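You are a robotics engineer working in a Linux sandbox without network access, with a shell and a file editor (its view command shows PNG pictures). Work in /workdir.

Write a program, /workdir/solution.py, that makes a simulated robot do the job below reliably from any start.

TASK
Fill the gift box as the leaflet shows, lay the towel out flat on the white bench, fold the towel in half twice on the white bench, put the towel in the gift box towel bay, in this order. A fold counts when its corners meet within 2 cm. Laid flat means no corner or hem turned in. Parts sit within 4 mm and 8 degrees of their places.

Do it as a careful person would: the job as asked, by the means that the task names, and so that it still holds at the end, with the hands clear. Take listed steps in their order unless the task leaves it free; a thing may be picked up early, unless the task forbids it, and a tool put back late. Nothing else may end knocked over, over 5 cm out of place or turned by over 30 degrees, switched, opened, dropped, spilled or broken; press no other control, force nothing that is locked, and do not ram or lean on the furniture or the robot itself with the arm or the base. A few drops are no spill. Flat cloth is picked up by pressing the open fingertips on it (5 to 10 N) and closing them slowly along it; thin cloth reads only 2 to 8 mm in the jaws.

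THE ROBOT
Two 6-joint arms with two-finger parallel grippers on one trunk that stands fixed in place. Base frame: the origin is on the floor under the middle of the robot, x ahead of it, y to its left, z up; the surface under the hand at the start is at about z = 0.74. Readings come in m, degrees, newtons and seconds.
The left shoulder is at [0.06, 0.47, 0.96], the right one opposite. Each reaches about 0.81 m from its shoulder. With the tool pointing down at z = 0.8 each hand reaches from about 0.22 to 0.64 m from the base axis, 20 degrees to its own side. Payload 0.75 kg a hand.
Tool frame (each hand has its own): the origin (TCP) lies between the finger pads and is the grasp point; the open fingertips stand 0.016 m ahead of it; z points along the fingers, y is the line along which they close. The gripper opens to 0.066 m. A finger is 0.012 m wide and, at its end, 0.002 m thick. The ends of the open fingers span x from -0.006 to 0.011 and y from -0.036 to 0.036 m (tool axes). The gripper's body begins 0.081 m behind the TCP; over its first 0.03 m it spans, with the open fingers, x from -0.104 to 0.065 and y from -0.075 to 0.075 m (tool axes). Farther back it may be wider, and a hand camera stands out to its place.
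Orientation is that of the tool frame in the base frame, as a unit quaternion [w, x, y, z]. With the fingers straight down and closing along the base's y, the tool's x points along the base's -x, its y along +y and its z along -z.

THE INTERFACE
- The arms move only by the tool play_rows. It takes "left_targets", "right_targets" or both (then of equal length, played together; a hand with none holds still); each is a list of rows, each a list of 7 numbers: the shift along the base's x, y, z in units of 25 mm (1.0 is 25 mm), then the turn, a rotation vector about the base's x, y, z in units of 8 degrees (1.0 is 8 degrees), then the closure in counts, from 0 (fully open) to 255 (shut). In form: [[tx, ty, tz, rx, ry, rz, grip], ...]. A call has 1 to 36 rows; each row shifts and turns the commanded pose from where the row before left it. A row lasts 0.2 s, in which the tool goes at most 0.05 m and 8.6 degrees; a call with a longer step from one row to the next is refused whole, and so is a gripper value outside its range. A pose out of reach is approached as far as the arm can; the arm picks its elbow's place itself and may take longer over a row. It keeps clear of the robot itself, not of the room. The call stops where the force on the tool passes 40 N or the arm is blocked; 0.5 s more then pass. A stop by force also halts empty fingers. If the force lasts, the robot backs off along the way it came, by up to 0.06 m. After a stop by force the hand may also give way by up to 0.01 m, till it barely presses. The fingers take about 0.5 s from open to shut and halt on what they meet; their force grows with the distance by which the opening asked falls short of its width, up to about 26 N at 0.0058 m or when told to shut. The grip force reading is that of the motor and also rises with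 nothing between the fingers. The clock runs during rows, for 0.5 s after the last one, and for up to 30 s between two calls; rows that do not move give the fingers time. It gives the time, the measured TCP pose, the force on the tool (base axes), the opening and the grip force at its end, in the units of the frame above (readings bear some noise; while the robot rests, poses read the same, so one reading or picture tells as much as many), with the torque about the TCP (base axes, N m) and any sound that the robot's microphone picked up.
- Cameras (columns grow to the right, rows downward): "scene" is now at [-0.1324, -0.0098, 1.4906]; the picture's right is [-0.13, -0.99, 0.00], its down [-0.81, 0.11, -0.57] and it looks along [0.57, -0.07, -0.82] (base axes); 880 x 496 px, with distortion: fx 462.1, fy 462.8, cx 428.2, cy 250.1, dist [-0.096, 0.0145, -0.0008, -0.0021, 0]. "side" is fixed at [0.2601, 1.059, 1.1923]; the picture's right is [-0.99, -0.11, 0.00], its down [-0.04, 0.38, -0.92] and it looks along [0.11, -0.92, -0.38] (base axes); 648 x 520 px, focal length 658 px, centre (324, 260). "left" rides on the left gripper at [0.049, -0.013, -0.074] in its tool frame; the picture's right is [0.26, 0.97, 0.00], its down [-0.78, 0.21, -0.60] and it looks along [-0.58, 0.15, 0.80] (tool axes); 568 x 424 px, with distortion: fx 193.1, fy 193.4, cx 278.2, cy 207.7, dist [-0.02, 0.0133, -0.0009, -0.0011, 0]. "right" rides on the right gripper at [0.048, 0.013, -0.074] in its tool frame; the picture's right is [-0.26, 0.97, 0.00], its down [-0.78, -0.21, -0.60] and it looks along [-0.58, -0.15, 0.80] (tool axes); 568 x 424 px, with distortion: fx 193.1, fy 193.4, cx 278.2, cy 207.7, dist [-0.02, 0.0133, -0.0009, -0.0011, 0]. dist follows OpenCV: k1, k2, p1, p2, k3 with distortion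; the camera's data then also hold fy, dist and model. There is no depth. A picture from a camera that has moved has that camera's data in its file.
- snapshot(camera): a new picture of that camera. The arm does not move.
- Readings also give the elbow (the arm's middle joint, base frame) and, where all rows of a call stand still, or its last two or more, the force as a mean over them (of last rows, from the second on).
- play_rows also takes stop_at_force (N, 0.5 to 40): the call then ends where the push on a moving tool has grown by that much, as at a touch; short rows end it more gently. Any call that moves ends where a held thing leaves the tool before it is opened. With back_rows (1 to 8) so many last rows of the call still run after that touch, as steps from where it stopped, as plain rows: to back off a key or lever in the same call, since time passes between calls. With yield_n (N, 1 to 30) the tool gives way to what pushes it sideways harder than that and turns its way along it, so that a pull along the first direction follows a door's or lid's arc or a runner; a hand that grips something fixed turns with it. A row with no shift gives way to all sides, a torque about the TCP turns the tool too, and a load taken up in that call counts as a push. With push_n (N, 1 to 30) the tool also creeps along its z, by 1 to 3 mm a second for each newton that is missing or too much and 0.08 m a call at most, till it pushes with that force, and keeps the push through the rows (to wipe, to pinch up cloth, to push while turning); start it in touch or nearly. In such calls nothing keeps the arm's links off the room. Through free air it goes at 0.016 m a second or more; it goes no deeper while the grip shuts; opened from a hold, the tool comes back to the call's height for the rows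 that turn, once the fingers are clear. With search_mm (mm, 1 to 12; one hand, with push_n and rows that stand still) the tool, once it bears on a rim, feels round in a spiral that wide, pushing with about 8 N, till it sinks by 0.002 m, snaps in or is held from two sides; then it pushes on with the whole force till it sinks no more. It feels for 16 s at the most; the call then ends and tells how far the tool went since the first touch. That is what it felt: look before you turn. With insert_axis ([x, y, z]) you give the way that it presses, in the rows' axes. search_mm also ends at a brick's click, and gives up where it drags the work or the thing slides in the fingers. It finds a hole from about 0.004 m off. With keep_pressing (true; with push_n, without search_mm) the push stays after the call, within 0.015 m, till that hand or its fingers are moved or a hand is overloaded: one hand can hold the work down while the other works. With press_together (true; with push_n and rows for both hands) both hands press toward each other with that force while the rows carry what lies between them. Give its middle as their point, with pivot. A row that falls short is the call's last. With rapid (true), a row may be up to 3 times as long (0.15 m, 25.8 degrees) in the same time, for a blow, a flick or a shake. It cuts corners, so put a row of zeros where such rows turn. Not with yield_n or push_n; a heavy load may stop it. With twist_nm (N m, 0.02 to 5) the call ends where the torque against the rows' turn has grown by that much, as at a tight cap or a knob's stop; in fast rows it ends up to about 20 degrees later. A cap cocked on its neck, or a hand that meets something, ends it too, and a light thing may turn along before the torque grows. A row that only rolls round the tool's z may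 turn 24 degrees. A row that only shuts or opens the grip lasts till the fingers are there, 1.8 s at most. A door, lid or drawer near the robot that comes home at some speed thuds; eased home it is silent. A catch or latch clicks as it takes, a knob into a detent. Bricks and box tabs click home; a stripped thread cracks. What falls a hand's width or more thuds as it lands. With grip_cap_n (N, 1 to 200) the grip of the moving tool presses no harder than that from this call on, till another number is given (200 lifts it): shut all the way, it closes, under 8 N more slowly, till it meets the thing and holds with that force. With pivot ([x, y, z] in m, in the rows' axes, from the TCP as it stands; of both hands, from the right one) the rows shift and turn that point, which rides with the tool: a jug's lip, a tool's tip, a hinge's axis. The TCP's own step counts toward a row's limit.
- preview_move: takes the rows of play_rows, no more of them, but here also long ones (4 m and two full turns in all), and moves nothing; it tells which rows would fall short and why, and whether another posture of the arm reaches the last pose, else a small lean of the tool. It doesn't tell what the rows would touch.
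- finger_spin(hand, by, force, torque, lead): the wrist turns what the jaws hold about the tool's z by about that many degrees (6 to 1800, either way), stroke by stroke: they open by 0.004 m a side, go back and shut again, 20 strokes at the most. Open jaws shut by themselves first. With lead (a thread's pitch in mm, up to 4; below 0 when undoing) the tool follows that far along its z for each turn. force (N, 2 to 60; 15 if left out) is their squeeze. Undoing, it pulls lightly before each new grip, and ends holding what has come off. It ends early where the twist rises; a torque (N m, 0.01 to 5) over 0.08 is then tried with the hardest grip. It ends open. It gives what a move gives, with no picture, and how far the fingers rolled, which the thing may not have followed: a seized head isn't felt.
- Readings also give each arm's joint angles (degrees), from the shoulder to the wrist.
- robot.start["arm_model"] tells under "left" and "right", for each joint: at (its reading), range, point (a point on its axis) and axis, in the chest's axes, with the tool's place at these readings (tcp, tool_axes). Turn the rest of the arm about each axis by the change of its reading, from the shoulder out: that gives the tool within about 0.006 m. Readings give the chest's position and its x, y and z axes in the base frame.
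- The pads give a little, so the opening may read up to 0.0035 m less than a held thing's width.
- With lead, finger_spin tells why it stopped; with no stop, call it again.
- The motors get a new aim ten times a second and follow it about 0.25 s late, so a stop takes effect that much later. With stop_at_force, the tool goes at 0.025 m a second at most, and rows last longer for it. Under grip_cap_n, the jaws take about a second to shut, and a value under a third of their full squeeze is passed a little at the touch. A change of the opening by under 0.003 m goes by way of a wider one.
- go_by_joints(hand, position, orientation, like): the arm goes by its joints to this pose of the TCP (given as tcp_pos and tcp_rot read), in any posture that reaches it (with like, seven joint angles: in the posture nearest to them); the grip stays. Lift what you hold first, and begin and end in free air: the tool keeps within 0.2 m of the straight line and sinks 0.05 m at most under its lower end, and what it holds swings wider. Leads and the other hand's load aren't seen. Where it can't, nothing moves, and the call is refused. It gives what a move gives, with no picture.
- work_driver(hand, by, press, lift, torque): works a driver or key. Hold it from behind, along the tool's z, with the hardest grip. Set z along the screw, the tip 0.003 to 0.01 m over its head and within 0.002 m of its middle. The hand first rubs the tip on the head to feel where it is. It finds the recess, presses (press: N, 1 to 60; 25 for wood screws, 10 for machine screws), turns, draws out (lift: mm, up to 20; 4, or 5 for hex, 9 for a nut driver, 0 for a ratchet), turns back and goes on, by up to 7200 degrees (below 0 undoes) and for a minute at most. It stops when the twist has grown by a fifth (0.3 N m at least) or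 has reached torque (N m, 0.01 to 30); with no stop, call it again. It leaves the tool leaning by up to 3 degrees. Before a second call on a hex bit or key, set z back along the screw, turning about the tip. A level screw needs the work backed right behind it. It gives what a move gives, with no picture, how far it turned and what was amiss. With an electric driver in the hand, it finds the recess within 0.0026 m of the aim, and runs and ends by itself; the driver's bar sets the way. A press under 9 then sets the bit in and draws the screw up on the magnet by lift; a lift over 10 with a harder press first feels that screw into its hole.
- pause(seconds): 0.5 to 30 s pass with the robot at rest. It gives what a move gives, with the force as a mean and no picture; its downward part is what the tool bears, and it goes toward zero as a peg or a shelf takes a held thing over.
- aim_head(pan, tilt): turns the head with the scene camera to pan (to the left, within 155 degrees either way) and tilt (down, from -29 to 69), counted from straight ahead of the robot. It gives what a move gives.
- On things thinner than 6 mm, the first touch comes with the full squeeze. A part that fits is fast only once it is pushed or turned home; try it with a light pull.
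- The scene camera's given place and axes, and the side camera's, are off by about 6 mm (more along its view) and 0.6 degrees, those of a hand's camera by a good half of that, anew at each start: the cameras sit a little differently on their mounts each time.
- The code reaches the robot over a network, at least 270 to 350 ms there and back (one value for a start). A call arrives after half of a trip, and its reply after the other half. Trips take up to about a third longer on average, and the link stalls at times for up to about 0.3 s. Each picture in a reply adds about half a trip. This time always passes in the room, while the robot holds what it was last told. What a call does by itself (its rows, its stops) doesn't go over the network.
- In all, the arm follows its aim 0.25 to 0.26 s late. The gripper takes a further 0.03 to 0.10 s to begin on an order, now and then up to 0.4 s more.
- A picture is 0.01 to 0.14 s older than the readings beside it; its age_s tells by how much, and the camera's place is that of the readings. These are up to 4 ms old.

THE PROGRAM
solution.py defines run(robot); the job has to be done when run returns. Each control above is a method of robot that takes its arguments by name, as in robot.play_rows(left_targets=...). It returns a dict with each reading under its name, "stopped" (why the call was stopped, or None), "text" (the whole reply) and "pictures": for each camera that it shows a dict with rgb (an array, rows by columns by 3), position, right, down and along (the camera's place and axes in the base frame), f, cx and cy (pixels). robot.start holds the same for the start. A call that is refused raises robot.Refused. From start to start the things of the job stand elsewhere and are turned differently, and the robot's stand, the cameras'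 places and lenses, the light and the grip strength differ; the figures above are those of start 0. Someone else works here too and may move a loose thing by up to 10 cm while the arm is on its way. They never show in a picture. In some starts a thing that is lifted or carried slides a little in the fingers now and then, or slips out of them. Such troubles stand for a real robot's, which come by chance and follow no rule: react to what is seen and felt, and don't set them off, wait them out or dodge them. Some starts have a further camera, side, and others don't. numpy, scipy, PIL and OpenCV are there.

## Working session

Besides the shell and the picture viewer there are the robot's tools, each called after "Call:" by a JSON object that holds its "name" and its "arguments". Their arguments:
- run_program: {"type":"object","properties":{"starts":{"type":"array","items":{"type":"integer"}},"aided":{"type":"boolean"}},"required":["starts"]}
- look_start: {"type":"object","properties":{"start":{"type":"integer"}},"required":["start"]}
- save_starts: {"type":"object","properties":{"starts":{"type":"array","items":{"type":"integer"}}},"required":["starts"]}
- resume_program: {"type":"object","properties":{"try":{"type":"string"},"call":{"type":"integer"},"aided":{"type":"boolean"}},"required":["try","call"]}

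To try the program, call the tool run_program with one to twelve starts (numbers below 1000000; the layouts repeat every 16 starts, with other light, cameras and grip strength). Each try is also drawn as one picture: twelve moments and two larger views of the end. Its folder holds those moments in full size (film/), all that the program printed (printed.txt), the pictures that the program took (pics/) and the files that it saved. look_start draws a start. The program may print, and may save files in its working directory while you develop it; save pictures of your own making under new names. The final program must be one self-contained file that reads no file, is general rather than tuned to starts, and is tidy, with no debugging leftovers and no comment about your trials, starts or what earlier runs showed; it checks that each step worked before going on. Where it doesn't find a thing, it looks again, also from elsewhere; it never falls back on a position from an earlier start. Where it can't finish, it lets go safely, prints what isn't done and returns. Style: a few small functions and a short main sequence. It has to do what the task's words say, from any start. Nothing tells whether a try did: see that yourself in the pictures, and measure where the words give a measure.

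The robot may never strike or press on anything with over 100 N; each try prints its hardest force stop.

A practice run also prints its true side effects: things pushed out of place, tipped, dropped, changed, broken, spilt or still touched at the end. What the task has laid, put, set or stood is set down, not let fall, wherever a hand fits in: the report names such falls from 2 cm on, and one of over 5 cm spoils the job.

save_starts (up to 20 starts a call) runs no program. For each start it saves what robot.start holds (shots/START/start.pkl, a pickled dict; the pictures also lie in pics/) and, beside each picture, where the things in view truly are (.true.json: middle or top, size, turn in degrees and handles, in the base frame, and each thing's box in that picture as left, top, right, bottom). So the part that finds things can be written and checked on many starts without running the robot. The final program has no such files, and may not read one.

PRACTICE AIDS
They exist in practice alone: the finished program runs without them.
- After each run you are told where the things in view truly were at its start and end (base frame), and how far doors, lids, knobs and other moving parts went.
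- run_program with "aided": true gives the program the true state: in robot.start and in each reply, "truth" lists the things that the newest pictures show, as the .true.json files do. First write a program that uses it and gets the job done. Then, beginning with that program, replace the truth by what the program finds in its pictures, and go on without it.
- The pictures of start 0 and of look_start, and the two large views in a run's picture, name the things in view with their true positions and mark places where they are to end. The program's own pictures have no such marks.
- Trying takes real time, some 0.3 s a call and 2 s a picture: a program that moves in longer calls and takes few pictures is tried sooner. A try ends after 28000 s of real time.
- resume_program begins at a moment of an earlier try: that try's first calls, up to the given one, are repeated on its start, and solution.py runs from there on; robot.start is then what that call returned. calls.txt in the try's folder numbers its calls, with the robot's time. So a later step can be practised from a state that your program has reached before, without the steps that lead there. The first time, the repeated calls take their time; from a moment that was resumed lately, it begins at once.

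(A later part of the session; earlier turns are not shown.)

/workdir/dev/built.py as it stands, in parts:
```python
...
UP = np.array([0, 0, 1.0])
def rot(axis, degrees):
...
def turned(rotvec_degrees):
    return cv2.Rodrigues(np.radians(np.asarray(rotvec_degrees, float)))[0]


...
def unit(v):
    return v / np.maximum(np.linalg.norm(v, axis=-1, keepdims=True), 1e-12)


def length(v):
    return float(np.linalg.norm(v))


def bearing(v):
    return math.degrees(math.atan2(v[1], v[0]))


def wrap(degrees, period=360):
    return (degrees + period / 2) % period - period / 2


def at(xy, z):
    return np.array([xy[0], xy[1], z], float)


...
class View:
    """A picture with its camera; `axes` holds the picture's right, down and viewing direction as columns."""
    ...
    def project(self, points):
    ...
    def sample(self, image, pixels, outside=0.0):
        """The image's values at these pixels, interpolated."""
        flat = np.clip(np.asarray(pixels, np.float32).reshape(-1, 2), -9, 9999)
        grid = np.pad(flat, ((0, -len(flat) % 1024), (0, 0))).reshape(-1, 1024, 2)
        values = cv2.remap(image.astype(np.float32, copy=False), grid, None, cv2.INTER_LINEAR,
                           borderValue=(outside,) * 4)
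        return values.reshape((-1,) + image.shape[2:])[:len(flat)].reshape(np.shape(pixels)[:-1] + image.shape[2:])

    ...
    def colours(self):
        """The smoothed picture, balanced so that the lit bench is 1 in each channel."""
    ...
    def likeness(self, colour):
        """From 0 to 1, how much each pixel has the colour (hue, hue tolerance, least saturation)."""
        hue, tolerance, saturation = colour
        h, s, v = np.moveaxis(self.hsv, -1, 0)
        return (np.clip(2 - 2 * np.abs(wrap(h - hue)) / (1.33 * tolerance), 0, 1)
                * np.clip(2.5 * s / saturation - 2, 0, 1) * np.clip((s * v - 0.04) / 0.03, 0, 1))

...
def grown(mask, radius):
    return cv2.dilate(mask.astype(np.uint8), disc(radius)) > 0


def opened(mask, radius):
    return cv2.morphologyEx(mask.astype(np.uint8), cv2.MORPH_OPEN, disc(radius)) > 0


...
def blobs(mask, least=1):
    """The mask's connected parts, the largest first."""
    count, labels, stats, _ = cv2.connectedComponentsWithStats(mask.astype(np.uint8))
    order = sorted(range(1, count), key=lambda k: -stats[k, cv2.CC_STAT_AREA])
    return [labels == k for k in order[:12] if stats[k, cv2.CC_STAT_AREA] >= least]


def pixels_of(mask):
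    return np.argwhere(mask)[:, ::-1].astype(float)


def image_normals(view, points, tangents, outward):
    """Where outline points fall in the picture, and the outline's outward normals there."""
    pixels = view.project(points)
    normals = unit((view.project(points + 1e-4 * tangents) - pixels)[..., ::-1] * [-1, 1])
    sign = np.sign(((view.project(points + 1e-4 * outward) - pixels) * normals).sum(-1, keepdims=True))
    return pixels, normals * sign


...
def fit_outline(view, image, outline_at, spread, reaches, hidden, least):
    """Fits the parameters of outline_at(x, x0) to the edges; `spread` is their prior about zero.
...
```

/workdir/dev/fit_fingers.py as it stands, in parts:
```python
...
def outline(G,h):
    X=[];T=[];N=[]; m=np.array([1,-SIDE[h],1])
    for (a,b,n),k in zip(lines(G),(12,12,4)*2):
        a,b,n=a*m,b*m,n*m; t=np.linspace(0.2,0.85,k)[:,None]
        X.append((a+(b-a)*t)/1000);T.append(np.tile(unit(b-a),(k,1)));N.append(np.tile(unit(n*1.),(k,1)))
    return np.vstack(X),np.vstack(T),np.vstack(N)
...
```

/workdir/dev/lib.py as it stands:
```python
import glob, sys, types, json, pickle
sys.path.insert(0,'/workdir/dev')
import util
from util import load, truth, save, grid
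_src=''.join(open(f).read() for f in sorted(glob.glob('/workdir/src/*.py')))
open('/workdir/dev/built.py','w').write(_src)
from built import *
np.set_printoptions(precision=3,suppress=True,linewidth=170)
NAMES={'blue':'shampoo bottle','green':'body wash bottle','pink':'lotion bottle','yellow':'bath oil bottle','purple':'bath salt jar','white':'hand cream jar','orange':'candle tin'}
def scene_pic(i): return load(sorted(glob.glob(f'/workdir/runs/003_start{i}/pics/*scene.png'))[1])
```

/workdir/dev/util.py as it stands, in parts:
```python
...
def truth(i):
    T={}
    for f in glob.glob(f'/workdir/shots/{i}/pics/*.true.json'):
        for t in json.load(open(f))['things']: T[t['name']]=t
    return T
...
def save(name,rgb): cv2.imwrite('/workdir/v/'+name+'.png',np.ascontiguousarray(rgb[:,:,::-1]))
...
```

```bash
cd /workdir; cat > src/05_job.py <<'EOF'
# ---------------------------------------------------------------- the things of the job

BENCH = 0.74
BOX_HALF, BOX_HEIGHT, BOX_WALL = (0.165, 0.133), 0.036, 0.0035
BOX_FLOOR, INSERT_TOP, DIVIDER = 0.005, 0.024, (0.0215, 0.026)
BAY_MIDDLE = np.array([-0.07, 0.0, BOX_FLOOR])
TRAY_HALF, TRAY_HEIGHT = (0.135, 0.105), 0.022
BOX_COLOUR, TRAY_COLOUR, TOWEL_COLOUR = (1, 14, 0.38), (34, 7, 0.45), (186, 18, 0.22)


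@dataclass(frozen=True)
class Kind:
    """A part: its colour, its sections (radius, from, to), the height it is held at and its pocket in the box."""
    name: str
    colour: tuple
    sections: tuple
    held_at: float
    pocket: tuple

    @property
    def radius(self):
        return self.sections[0][0]

    @property
    def height(self):
        return self.sections[-1][2]


BOTTLE = ((0.015, 0.0, 0.061), (0.010, 0.066, 0.082))
LEAFLET = (  # in the leaflet's order; pockets in the box's axes, x from the towel bay toward the pockets
    Kind("body wash bottle", (131, 25, 0.22), BOTTLE, 0.052, (0.130, 0.031)),
    Kind("shampoo bottle", (212, 12, 0.36), BOTTLE, 0.052, (0.130, 0.093)),
    Kind("bath oil bottle", (46, 7, 0.40), BOTTLE, 0.052, (0.130, -0.093)),
    Kind("lotion bottle", (341, 11, 0.20), BOTTLE, 0.052, (0.130, -0.031)),
    Kind("candle tin", (25, 5.5, 0.50), ((0.023, 0.0, 0.042),), 0.034, (0.062, -0.085)),
    Kind("hand cream jar", None, ((0.021, 0.0, 0.046),), 0.036, (0.062, 0.0)),
    Kind("bath salt jar", (261, 20, 0.25), ((0.021, 0.0, 0.052),), 0.042, (0.062, 0.085)),
)
POCKET_PLAY = 0.001


class Trouble(Exception):
    """A step could not be done."""


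EOF
cat > src/30_things.py <<'EOF'
# ---------------------------------------------------------------- finding the box and the parts

@dataclass
class Frame:
    """Where a rigid thing is: the middle of its underside, and its axes as columns."""
    origin: np.ndarray
    axes: np.ndarray

    def place(self, points):
        return self.origin + np.asarray(points, float) @ self.axes.T

    def local(self, points):
        return (points - self.origin) @ self.axes

    def moved(self, x):
        """Shifted by x[:3] and turned by x[3:] degrees, both in its own axes."""
        return Frame(self.place(x[:3]), self.axes @ turned(x[3:]))

    @property
    def heading(self):
        return bearing(self.axes[:, 0])


def level_frame(xy, heading=0.0, z=BENCH):
    return Frame(at(xy, z), rot("z", heading))


def ring(count, start=0.0, end=2 * math.pi):
    angles = start + (end - start) * (np.arange(count) + 0.5) / count
    return np.stack([np.cos(angles), np.sin(angles), 0 * angles], 1)


def box_outline(eye):
    """The box's edges between dark and light as seen from `eye`: points, tangents, ways to the light side."""
    points, outward = [], []
    for kind in LEAFLET:
        points.append(at(kind.pocket, INSERT_TOP) + (kind.radius + POCKET_PLAY) * ring(24))
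        outward.append(ring(24))
    a, b = BOX_HALF[0] - BOX_WALL, BOX_HALF[1] - BOX_WALL
    for x0, x1, y, floor, light in ((-BOX_HALF[0], *BOX_HALF, 0.0, 1), (-a, DIVIDER[0], b, BOX_FLOOR, -1),
                                    (DIVIDER[1], a, b, INSERT_TOP, -1)):
        corners = np.array([(x0, -y), (x1, -y), (x1, y), (x0, y), (x0, -y)])
        for p, q in zip(corners, corners[1:]):
            normal = light * np.cross(unit(at(q - p, 0)), UP)
            z = floor if (eye[:2] - p) @ normal[:2] > 0 else BOX_HEIGHT
            points.append(at(p, z) + np.linspace(0.08, 0.92, 16)[:, None] * at(q - p, 0))
            outward.append(np.tile(normal, (16, 1)))
    outward = np.vstack(outward)
    return np.vstack(points), np.cross(outward, UP), outward


def part_outline(kind, eye):
    """A part's silhouette and the rim of its upper end as seen from `eye`, in its own axes."""
    facing, pieces = math.atan2(eye[1], eye[0]), []
    for number, (radius, low, high) in enumerate(kind.sections):
        half = math.acos(min(radius / max(length(eye[:2]), 1e-6), 1.0))
        for side in ring(2, facing - 2 * half, facing + 2 * half):
            heights = np.linspace(low + 0.003, high - 0.002, round((high - low) / 0.006))
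            pieces += [(radius * side + z * UP, UP, side) for z in heights]
        if number == 0:
            near = ring(14, facing - half, facing + half)
            pieces += [(radius * n + low * UP, np.cross(n, UP), n - UP) for n in near]
        if number == len(kind.sections) - 1:
            pieces += [(radius * n + high * UP, np.cross(n, UP), n) for n in ring(round(radius * 1200))]
    return tuple(np.array(column) for column in zip(*pieces))


def part_hull(kind, frame, margin=0.0):
    return frame.place(np.vstack([(radius + margin) * ring(12) + z * UP
                                  for radius, low, high in kind.sections for z in (low, high + margin)]))


def block_hull(frame, half, height, margin=0.0):
    x, y = half[0] + margin, half[1] + margin
    return frame.place(list(itertools.product((-x, x), (-y, y), (0, height + margin))))


def fit_frame(view, image, guess, outline, spread, reaches, hidden, least):
    """Refines a frame by its outline(eye); returns it, the share of the outline found, and the edges."""
    @functools.lru_cache(1)
    def laid_out(x0):
        return outline(guess.moved(np.array(x0)).local(view.eye))

    def outline_at(x, x0):
        frame, (points, tangents, outward) = guess.moved(x), laid_out(tuple(x0))
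        return frame.place(points), tangents @ frame.axes.T, outward @ frame.axes.T

    x, share, (points, pixels, normals) = fit_outline(view, image, outline_at, spread, reaches, hidden, least)
    frame = guess.moved(x)
    return frame, share, (frame.local(points), pixels, normals)


def fit_box(view, guess, spread, reaches, hidden=False):
    return fit_frame(view, view.colours[..., 1], guess, box_outline, spread, reaches, view.robot_mask | hidden, 0.1)


def part_image(view, kind):
    """The picture in which a part's edges are sought: its colours, and how like the part's they are."""
    shades = np.sqrt(np.maximum(view.colours, 0))
    return shades if kind.colour is None else np.dstack([shades, 0.12 * view.likeness(kind.colour)])


def fit_part(view, kind, guess, spread, hidden=False, reaches=(4, 3, 2, 2)):
    return fit_frame(view, part_image(view, kind), guess, functools.partial(part_outline, kind), spread, reaches,
                     hidden | np.zeros(view.rgb.shape[:2], bool), 0.02)


def part_scores(view, kind, frames, hidden=False):
    """How well a part's outline and colour show at each of these frames, from 0 to 1."""
    points, tangents, outward = part_outline(kind, frames[len(frames) // 2].local(view.eye))
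    origins, axes = np.array([f.origin for f in frames]), np.array([f.axes.T for f in frames])
    pixels, normals = image_normals(view, origins[:, None] + points @ axes, tangents @ axes, outward @ axes)
    shades = np.sqrt(np.maximum(view.colours, 0))
    across = np.stack([view.sample(shades, pixels + k * normals) for k in (-3, -1, 1, 3)])
    step = np.linalg.norm(across[2] - across[1], axis=-1)
    ramp = np.linalg.norm(across[3] - across[0], axis=-1)
    score = np.clip(np.minimum(step, 1.7 * step - 0.45 * ramp) / 0.05, 0, 1)
    if kind.colour is None:
        score *= view.sample(view.hsv[..., 1] < 0.16, pixels - 3 * normals)
    else:
        like = view.likeness(kind.colour)
        inside, outside = view.sample(like, pixels - 2 * normals), view.sample(like, pixels + 2 * normals)
        score = 0.4 * score + 0.6 * inside * (1 - 0.6 * outside)
    seen = view.sample(hidden | np.zeros(view.rgb.shape[:2], bool), pixels, 1.0) == 0
    return (score * seen).sum(1) / np.maximum(seen.sum(1), 0.6 * len(points))


def search_part(view, kind, guess, reach, step, hidden=False):
    """The best of the places around `guess`, shifted level, and its score."""
    shifts = np.arange(-reach, reach + step / 2, step)
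    frames = [Frame(guess.origin + [x, y, 0], guess.axes) for x in shifts for y in shifts]
    scores = part_scores(view, kind, frames, hidden)
    return frames[int(np.argmax(scores))], float(scores.max())


class Plan:
    """A grid on the bench as seen from above: rows run along x, columns along y."""
    CELL, CORNER, SHAPE = 0.0025, np.array([0.12, -0.78]), (330, 624)

    @classmethod
    def cells(cls, xy):
        """As picture coordinates: column, row."""
        return ((np.asarray(xy)[..., :2] - cls.CORNER) / cls.CELL)[..., ::-1]

    @classmethod
    def places(cls, cells):
        return cls.CORNER + np.asarray(cells, float)[..., ::-1] * cls.CELL

    @classmethod
    def grid(cls):
        return cls.places(np.stack(np.meshgrid(np.arange(cls.SHAPE[1]), np.arange(cls.SHAPE[0])), -1))

    @classmethod
    def of(cls, view, image, z=BENCH):
        """The image as it would lie on the level z."""
        return view.sample(image, view.project(np.dstack([cls.grid(), np.full(cls.SHAPE, z)])))

    @classmethod
    def area(cls, points):
        """The mask of these points' convex hull."""
        mask = np.zeros(cls.SHAPE, np.uint8)
        cv2.fillConvexPoly(mask, cv2.convexHull(cls.cells(points).round().astype(np.int32)), 1)
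        return mask > 0


def find_box(view, hidden=False):
    """The box anywhere on the bench, or None."""
    red = Plan.of(view, view.likeness(BOX_COLOUR), BENCH + 0.8 * BOX_HEIGHT)
    red = cv2.resize(red, None, fx=0.5, fy=0.5, interpolation=cv2.INTER_AREA)
    offsets = (np.stack(np.meshgrid(np.arange(-48, 49), np.arange(-48, 49), indexing="ij"), -1)) * 2 * Plan.CELL
    found = []
    for heading in range(0, 360, 5):
        x, y = np.moveaxis(offsets @ rot("z", heading)[:2, :2], -1, 0)
        depth = np.minimum(BOX_HALF[0] - np.abs(x), BOX_HALF[1] - np.abs(y))
        walls = (np.abs(depth) < 0.008) | ((depth > 0) & (np.abs(x - np.mean(DIVIDER)) < 0.008))
        match = cv2.filter2D(red, -1, np.where(walls, 1.0, -0.15 * (depth > 0)).astype(np.float32),
                             borderType=cv2.BORDER_CONSTANT)
        _, score, _, cell = cv2.minMaxLoc(match)
        found.append((score, heading, Plan.places(2 * np.array(cell) + 0.5)))
    fits = [fit_box(view, level_frame(xy, heading), (0.01, 0.01, 0.004, 0.4, 0.4, 4), (6, 4, 3, 2), hidden)
            for _, heading, xy in sorted(found, key=lambda f: -f[0])[:3]]
    best = max(fits, key=lambda fit: fit[1])
    return best if best[1] > 0.55 else None


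def bench_mask(view):
    """The part of the plan that is the white bench, with whatever stands on it."""
    hsv = Plan.of(view, view.hsv)
    pale = opened((hsv[..., 2] > 0.62) & (hsv[..., 1] < 0.11), 2)
    middle = Plan.area(np.array([(0.3, -0.15), (0.3, 0.2), (0.6, 0.2), (0.6, -0.15)]))
    return Plan.area(Plan.places(pixels_of(max(blobs(pale), key=lambda part: (part & middle).sum()))))


def part_candidates(view, kind, allowed):
    """Places of the plan where a part may be: patches of its colour, or for a white one, of fine detail."""
    if kind.colour is None:
        grey = view.colours[..., 1]
        detail = np.minimum(np.abs(grey - cv2.GaussianBlur(grey, (0, 0), 2.0)), 0.05)
        evidence = detail * ~grown(view.hsv[..., 1] > 0.2, 3)
    else:
        evidence = view.likeness(kind.colour)
    evidence = cv2.GaussianBlur(Plan.of(view, evidence, BENCH + kind.height / 2) * allowed, (0, 0), 5)
    for _ in range(4 if kind.colour else 8):
        _, peak, _, cell = cv2.minMaxLoc(evidence)
        if peak < (0.1 if kind.colour else 0.002):
            return
        cv2.circle(evidence, cell, 16, 0, -1)
        yield Plan.places(cell)


def find_standing(view, kind, allowed, hidden=False):
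    """An upright part anywhere in the allowed part of the plan: its frame and score."""
    found = [search_part(view, kind, level_frame(xy), 0.021, 0.003, hidden)
             for xy in part_candidates(view, kind, allowed)]
    if not found:
        return None, 0.0
    return search_part(view, kind, max(found, key=lambda f: f[1])[0], 0.003, 0.001, hidden)


EOF
cat > dev/t_scene.py <<'EOF'
import sys; sys.path.insert(0,'dev')
from lib import *
import time
for i in range(12):
    t0=time.time(); v=View(scene_pic(i)); T=truth(i)
    f,sh,_=find_box(v); t1=time.time()
    bm=bench_mask(v); g=Plan.grid(); x0=g[bm][:,0].min()
    s=f"{i} box {sh:.2f} {(f.origin[:2]-T['gift box']['centre'][:2])*1000} {wrap(f.heading-T['gift box']['yaw']):.1f} front {x0-T['white bench']['top'][0]+0.345:.3f} "
    allowed=bm&~Plan.area(block_hull(f,BOX_HALF,0))&(g[...,0]<x0+0.5)
    for k in LEAFLET:
        fr,sc=find_standing(v,k,allowed)
        s+=f" {sc:.2f}({length(fr.origin[:2]-T[k.name]['centre'][:2])*1000:.0f})"
    print(s,round(t1-t0,1),round(time.time()-t1,1))
EOF
python3 dev/t_scene.py
```

```text
0 box 0.96 [-7.848 -9.561] 0.7 front -0.022  0.89(16) 0.85(19) 0.93(18) 0.79(15) 0.79(21) 0.94(14) 0.72(17) 0.6 0.6
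1 box 0.97 [-2.878  3.694] 0.1 front -0.010  0.80(7) 0.88(8) 0.96(7) 0.88(6) 0.87(7) 0.59(401) 0.92(5) 0.3 0.6
2 box 0.98 [0.518 0.324] -0.4 front 0.027  0.79(8) 0.91(9) 0.86(6) 0.81(7) 0.81(5) 0.98(4) 0.79(6) 0.3 0.5
3 box 0.97 [-1.806  9.641] 0.1 front -0.013  0.81(12) 0.82(11) 0.87(7) 0.89(9) 0.80(9) 0.42(775) 0.88(8) 0.4 0.4
4 box 0.96 [-5.327 -8.661] 0.1 front -0.015  0.97(11) 0.97(10) 0.96(12) 0.79(10) 0.84(10) 0.74(9) 0.79(11) 0.3 0.5
5 box 0.99 [  0.977 -17.91 ] 0.2 front -0.008  0.97(18) 0.95(19) 0.93(17) 0.98(18) 0.78(18) 0.32(702) 0.77(18) 0.5 0.5
6 box 0.98 [-1.395 -1.793] 0.0 front -0.013  0.91(1) 0.82(4) 0.91(2) 0.96(3) 0.90(2) 0.56(321) 0.84(3) 0.3 0.5
7 box 0.99 [-0.022 -7.634] 0.1 front -0.005  0.92(12) 0.87(12) 0.89(11) 0.83(10) 0.87(11) 0.54(406) 0.89(9) 0.3 0.6
8 box 0.97 [4.548 2.226] 0.6 front -0.005  0.84(9) 0.96(10) 0.89(9) 0.97(11) 0.77(4) 0.49(626) 0.83(7) 0.3 0.5
9 box 0.96 [9.541 0.485] 0.3 front 0.005  0.91(13) 0.76(14) 0.89(16) 0.77(18) 0.77(19) 0.93(15) 0.78(13) 0.3 0.6
10 box 0.97 [1.029 4.74 ] -0.2 front -0.008  0.85(8) 0.86(6) 0.83(8) 0.92(6) 0.85(8) 0.65(77) 0.72(5) 0.3 0.4
11 box 0.97 [9.65  8.411] 0.0 front 0.005  0.89(18) 0.81(16) 0.87(17) 0.86(14) 0.80(16) 0.50(694) 0.81(14) 0.3 0.7
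```

```bash
cd /workdir; rm -f v/a.png; python3 -c "
import sys; sys.path.insert(0,'dev')
from lib import *
ims=[]
for i in range(12):
    v=View(scene_pic(i)); u=v.project(truth(i)['hand cream jar']['centre']).astype(int)
    ims.append(cv2.resize(np.clip(v.colours[u[1]-30:u[1]+30,u[0]-30:u[0]+30]*200,0,255).astype(np.uint8),None,fx=3.5,fy=3.5,interpolation=cv2.INTER_CUBIC))
save('a',grid(ims,6))
"
```

```text
(no output)
```

View /workdir/v/a.png

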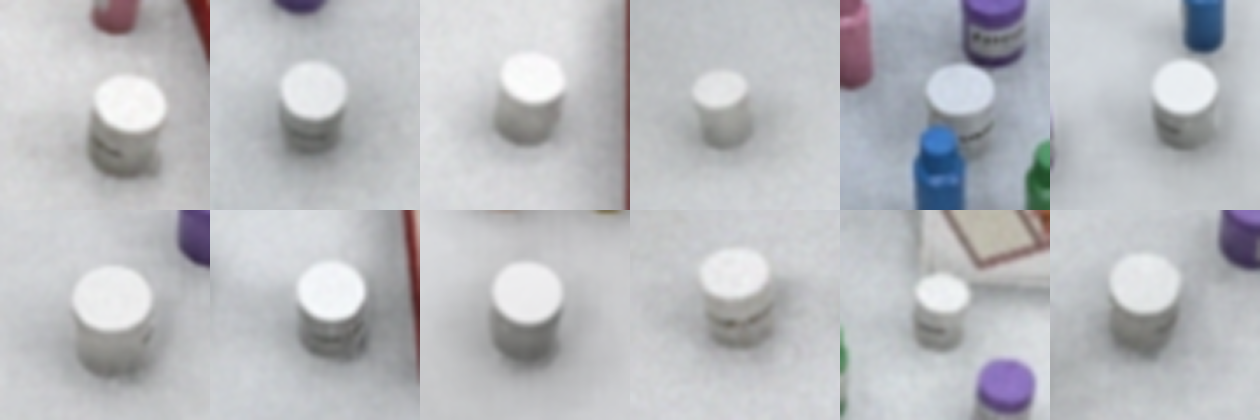

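```bash
cd /workdir; python3 - <<'EOF'
s=open('src/30_things.py').read()
a=s.index('def part_candidates'); b=s.index('def find_standing')
s=s[:a]+'''def bright_discs(view, radius, z):
    """For each place of the plan, how much a pale disc on the level z stands out there on all sides."""
    grey = cv2.GaussianBlur(Plan.of(view, view.colours.min(2), z), (0, 0), 0.8)
    total = np.zeros(Plan.SHAPE, np.float32)
    for way in ring(20)[:, :2] / Plan.CELL:
        inside, outside = (np.roll(grey, np.round(r * way).astype(int), (0, 1)) for r in (radius - 0.005, radius + 0.005))
        total += np.clip((inside - outside) / 0.05, -1, 1) * (inside > 0.6) / 20
    return total


def part_candidates(view, kind, allowed):
    """Places of the plan where a part may be: patches of its colour, or for a white one, its bright lid."""
    if kind.colour is None:
        evidence = bright_discs(view, kind.radius, BENCH + kind.height) * allowed
    else:
        evidence = cv2.GaussianBlur(Plan.of(view, view.likeness(kind.colour), BENCH + kind.height / 2) * allowed,
                                    (0, 0), 5)
    for _ in range(5):
        _, peak, _, cell = cv2.minMaxLoc(evidence)
        if peak < 0.1:
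            return
        cv2.circle(evidence, cell, 16, 0, -1)
        yield Plan.places(cell)


'''+s[b:]
s=s.replace('''    found = [search_part(view, kind, level_frame(xy), 0.021, 0.003, hidden)
''','''    found = [search_part(view, kind, level_frame(xy), 0.021 if kind.colour else 0.006, 0.003, hidden)
''')
open('src/30_things.py','w').write(s)
EOF
python3 dev/t_scene.py | cut -c40-; python3 -c "
import sys; sys.path.insert(0,'dev')
from lib import *
for i in range(12):
    v=View(scene_pic(i)); e=bright_discs(v,0.021,0.786)*bench_mask(v)*(Plan.grid()[...,0]<0.75); o=[]
    for k in range(3):
        _,pk,_,c=cv2.minMaxLoc(e); cv2.circle(e,c,16,0,-1); o.append((round(pk,2),round(length(Plan.places(c)-truth(i)['hand cream jar']['centre'][:2]),2)))
    print(o)
"
```

```text
.022  0.89(16) 0.85(19) 0.93(18) 0.79(15) 0.79(21) 0.94(14) 0.72(17) 0.3 0.5
.010  0.80(7) 0.88(8) 0.96(7) 0.88(6) 0.87(7) 0.96(6) 0.92(5) 0.3 0.5
27  0.79(8) 0.91(9) 0.86(6) 0.81(7) 0.81(5) 0.98(5) 0.79(6) 0.3 0.5
.013  0.81(12) 0.82(11) 0.87(7) 0.89(9) 0.80(9) 0.98(11) 0.88(8) 0.3 0.5
.015  0.97(11) 0.97(10) 0.96(12) 0.79(10) 0.84(10) 0.74(9) 0.79(11) 0.3 0.4
-0.008  0.97(18) 0.95(19) 0.93(17) 0.98(18) 0.78(18) 0.96(17) 0.77(18) 0.3 0.6
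.013  0.91(1) 0.82(4) 0.91(2) 0.96(3) 0.90(2) 0.91(2) 0.84(3) 0.3 0.5
.005  0.92(12) 0.87(12) 0.89(11) 0.83(10) 0.87(11) 0.88(8) 0.89(9) 0.3 0.4
05  0.84(9) 0.96(10) 0.89(9) 0.97(11) 0.77(4) 0.97(5) 0.83(7) 0.3 0.5
5  0.91(13) 0.76(14) 0.89(16) 0.77(18) 0.77(19) 0.93(15) 0.78(13) 0.3 0.5
.008  0.85(8) 0.86(6) 0.83(8) 0.92(6) 0.85(8) 0.98(7) 0.72(5) 0.3 0.4
05  0.89(18) 0.81(16) 0.87(17) 0.86(14) 0.80(16) 0.96(14) 0.81(14) 0.3 0.5
[(1.0, 0.02), (0.91, 0.24), (0.88, 0.34)]
[(1.0, 0.01), (0.91, 0.37), (0.9, 0.46)]
[(1.0, 0.0), (0.89, 0.33), (0.88, 0.19)]
[(1.0, 0.01), (0.89, 0.7), (0.85, 0.28)]
[(1.0, 0.01), (0.89, 0.08), (0.86, 0.41)]
[(1.0, 0.02), (0.89, 0.47), (0.87, 0.4)]
[(1.0, 0.01), (0.85, 0.26), (0.83, 0.3)]
[(1.0, 0.01), (0.88, 0.39), (0.86, 0.37)]
[(1.0, 0.0), (0.88, 0.51), (0.84, 0.42)]
[(1.0, 0.01), (0.95, 0.53), (0.86, 0.31)]
[(1.0, 0.0), (0.92, 0.47), (0.91, 0.25)]
[(1.0, 0.01), (0.91, 0.55), (0.9, 0.38)]
```

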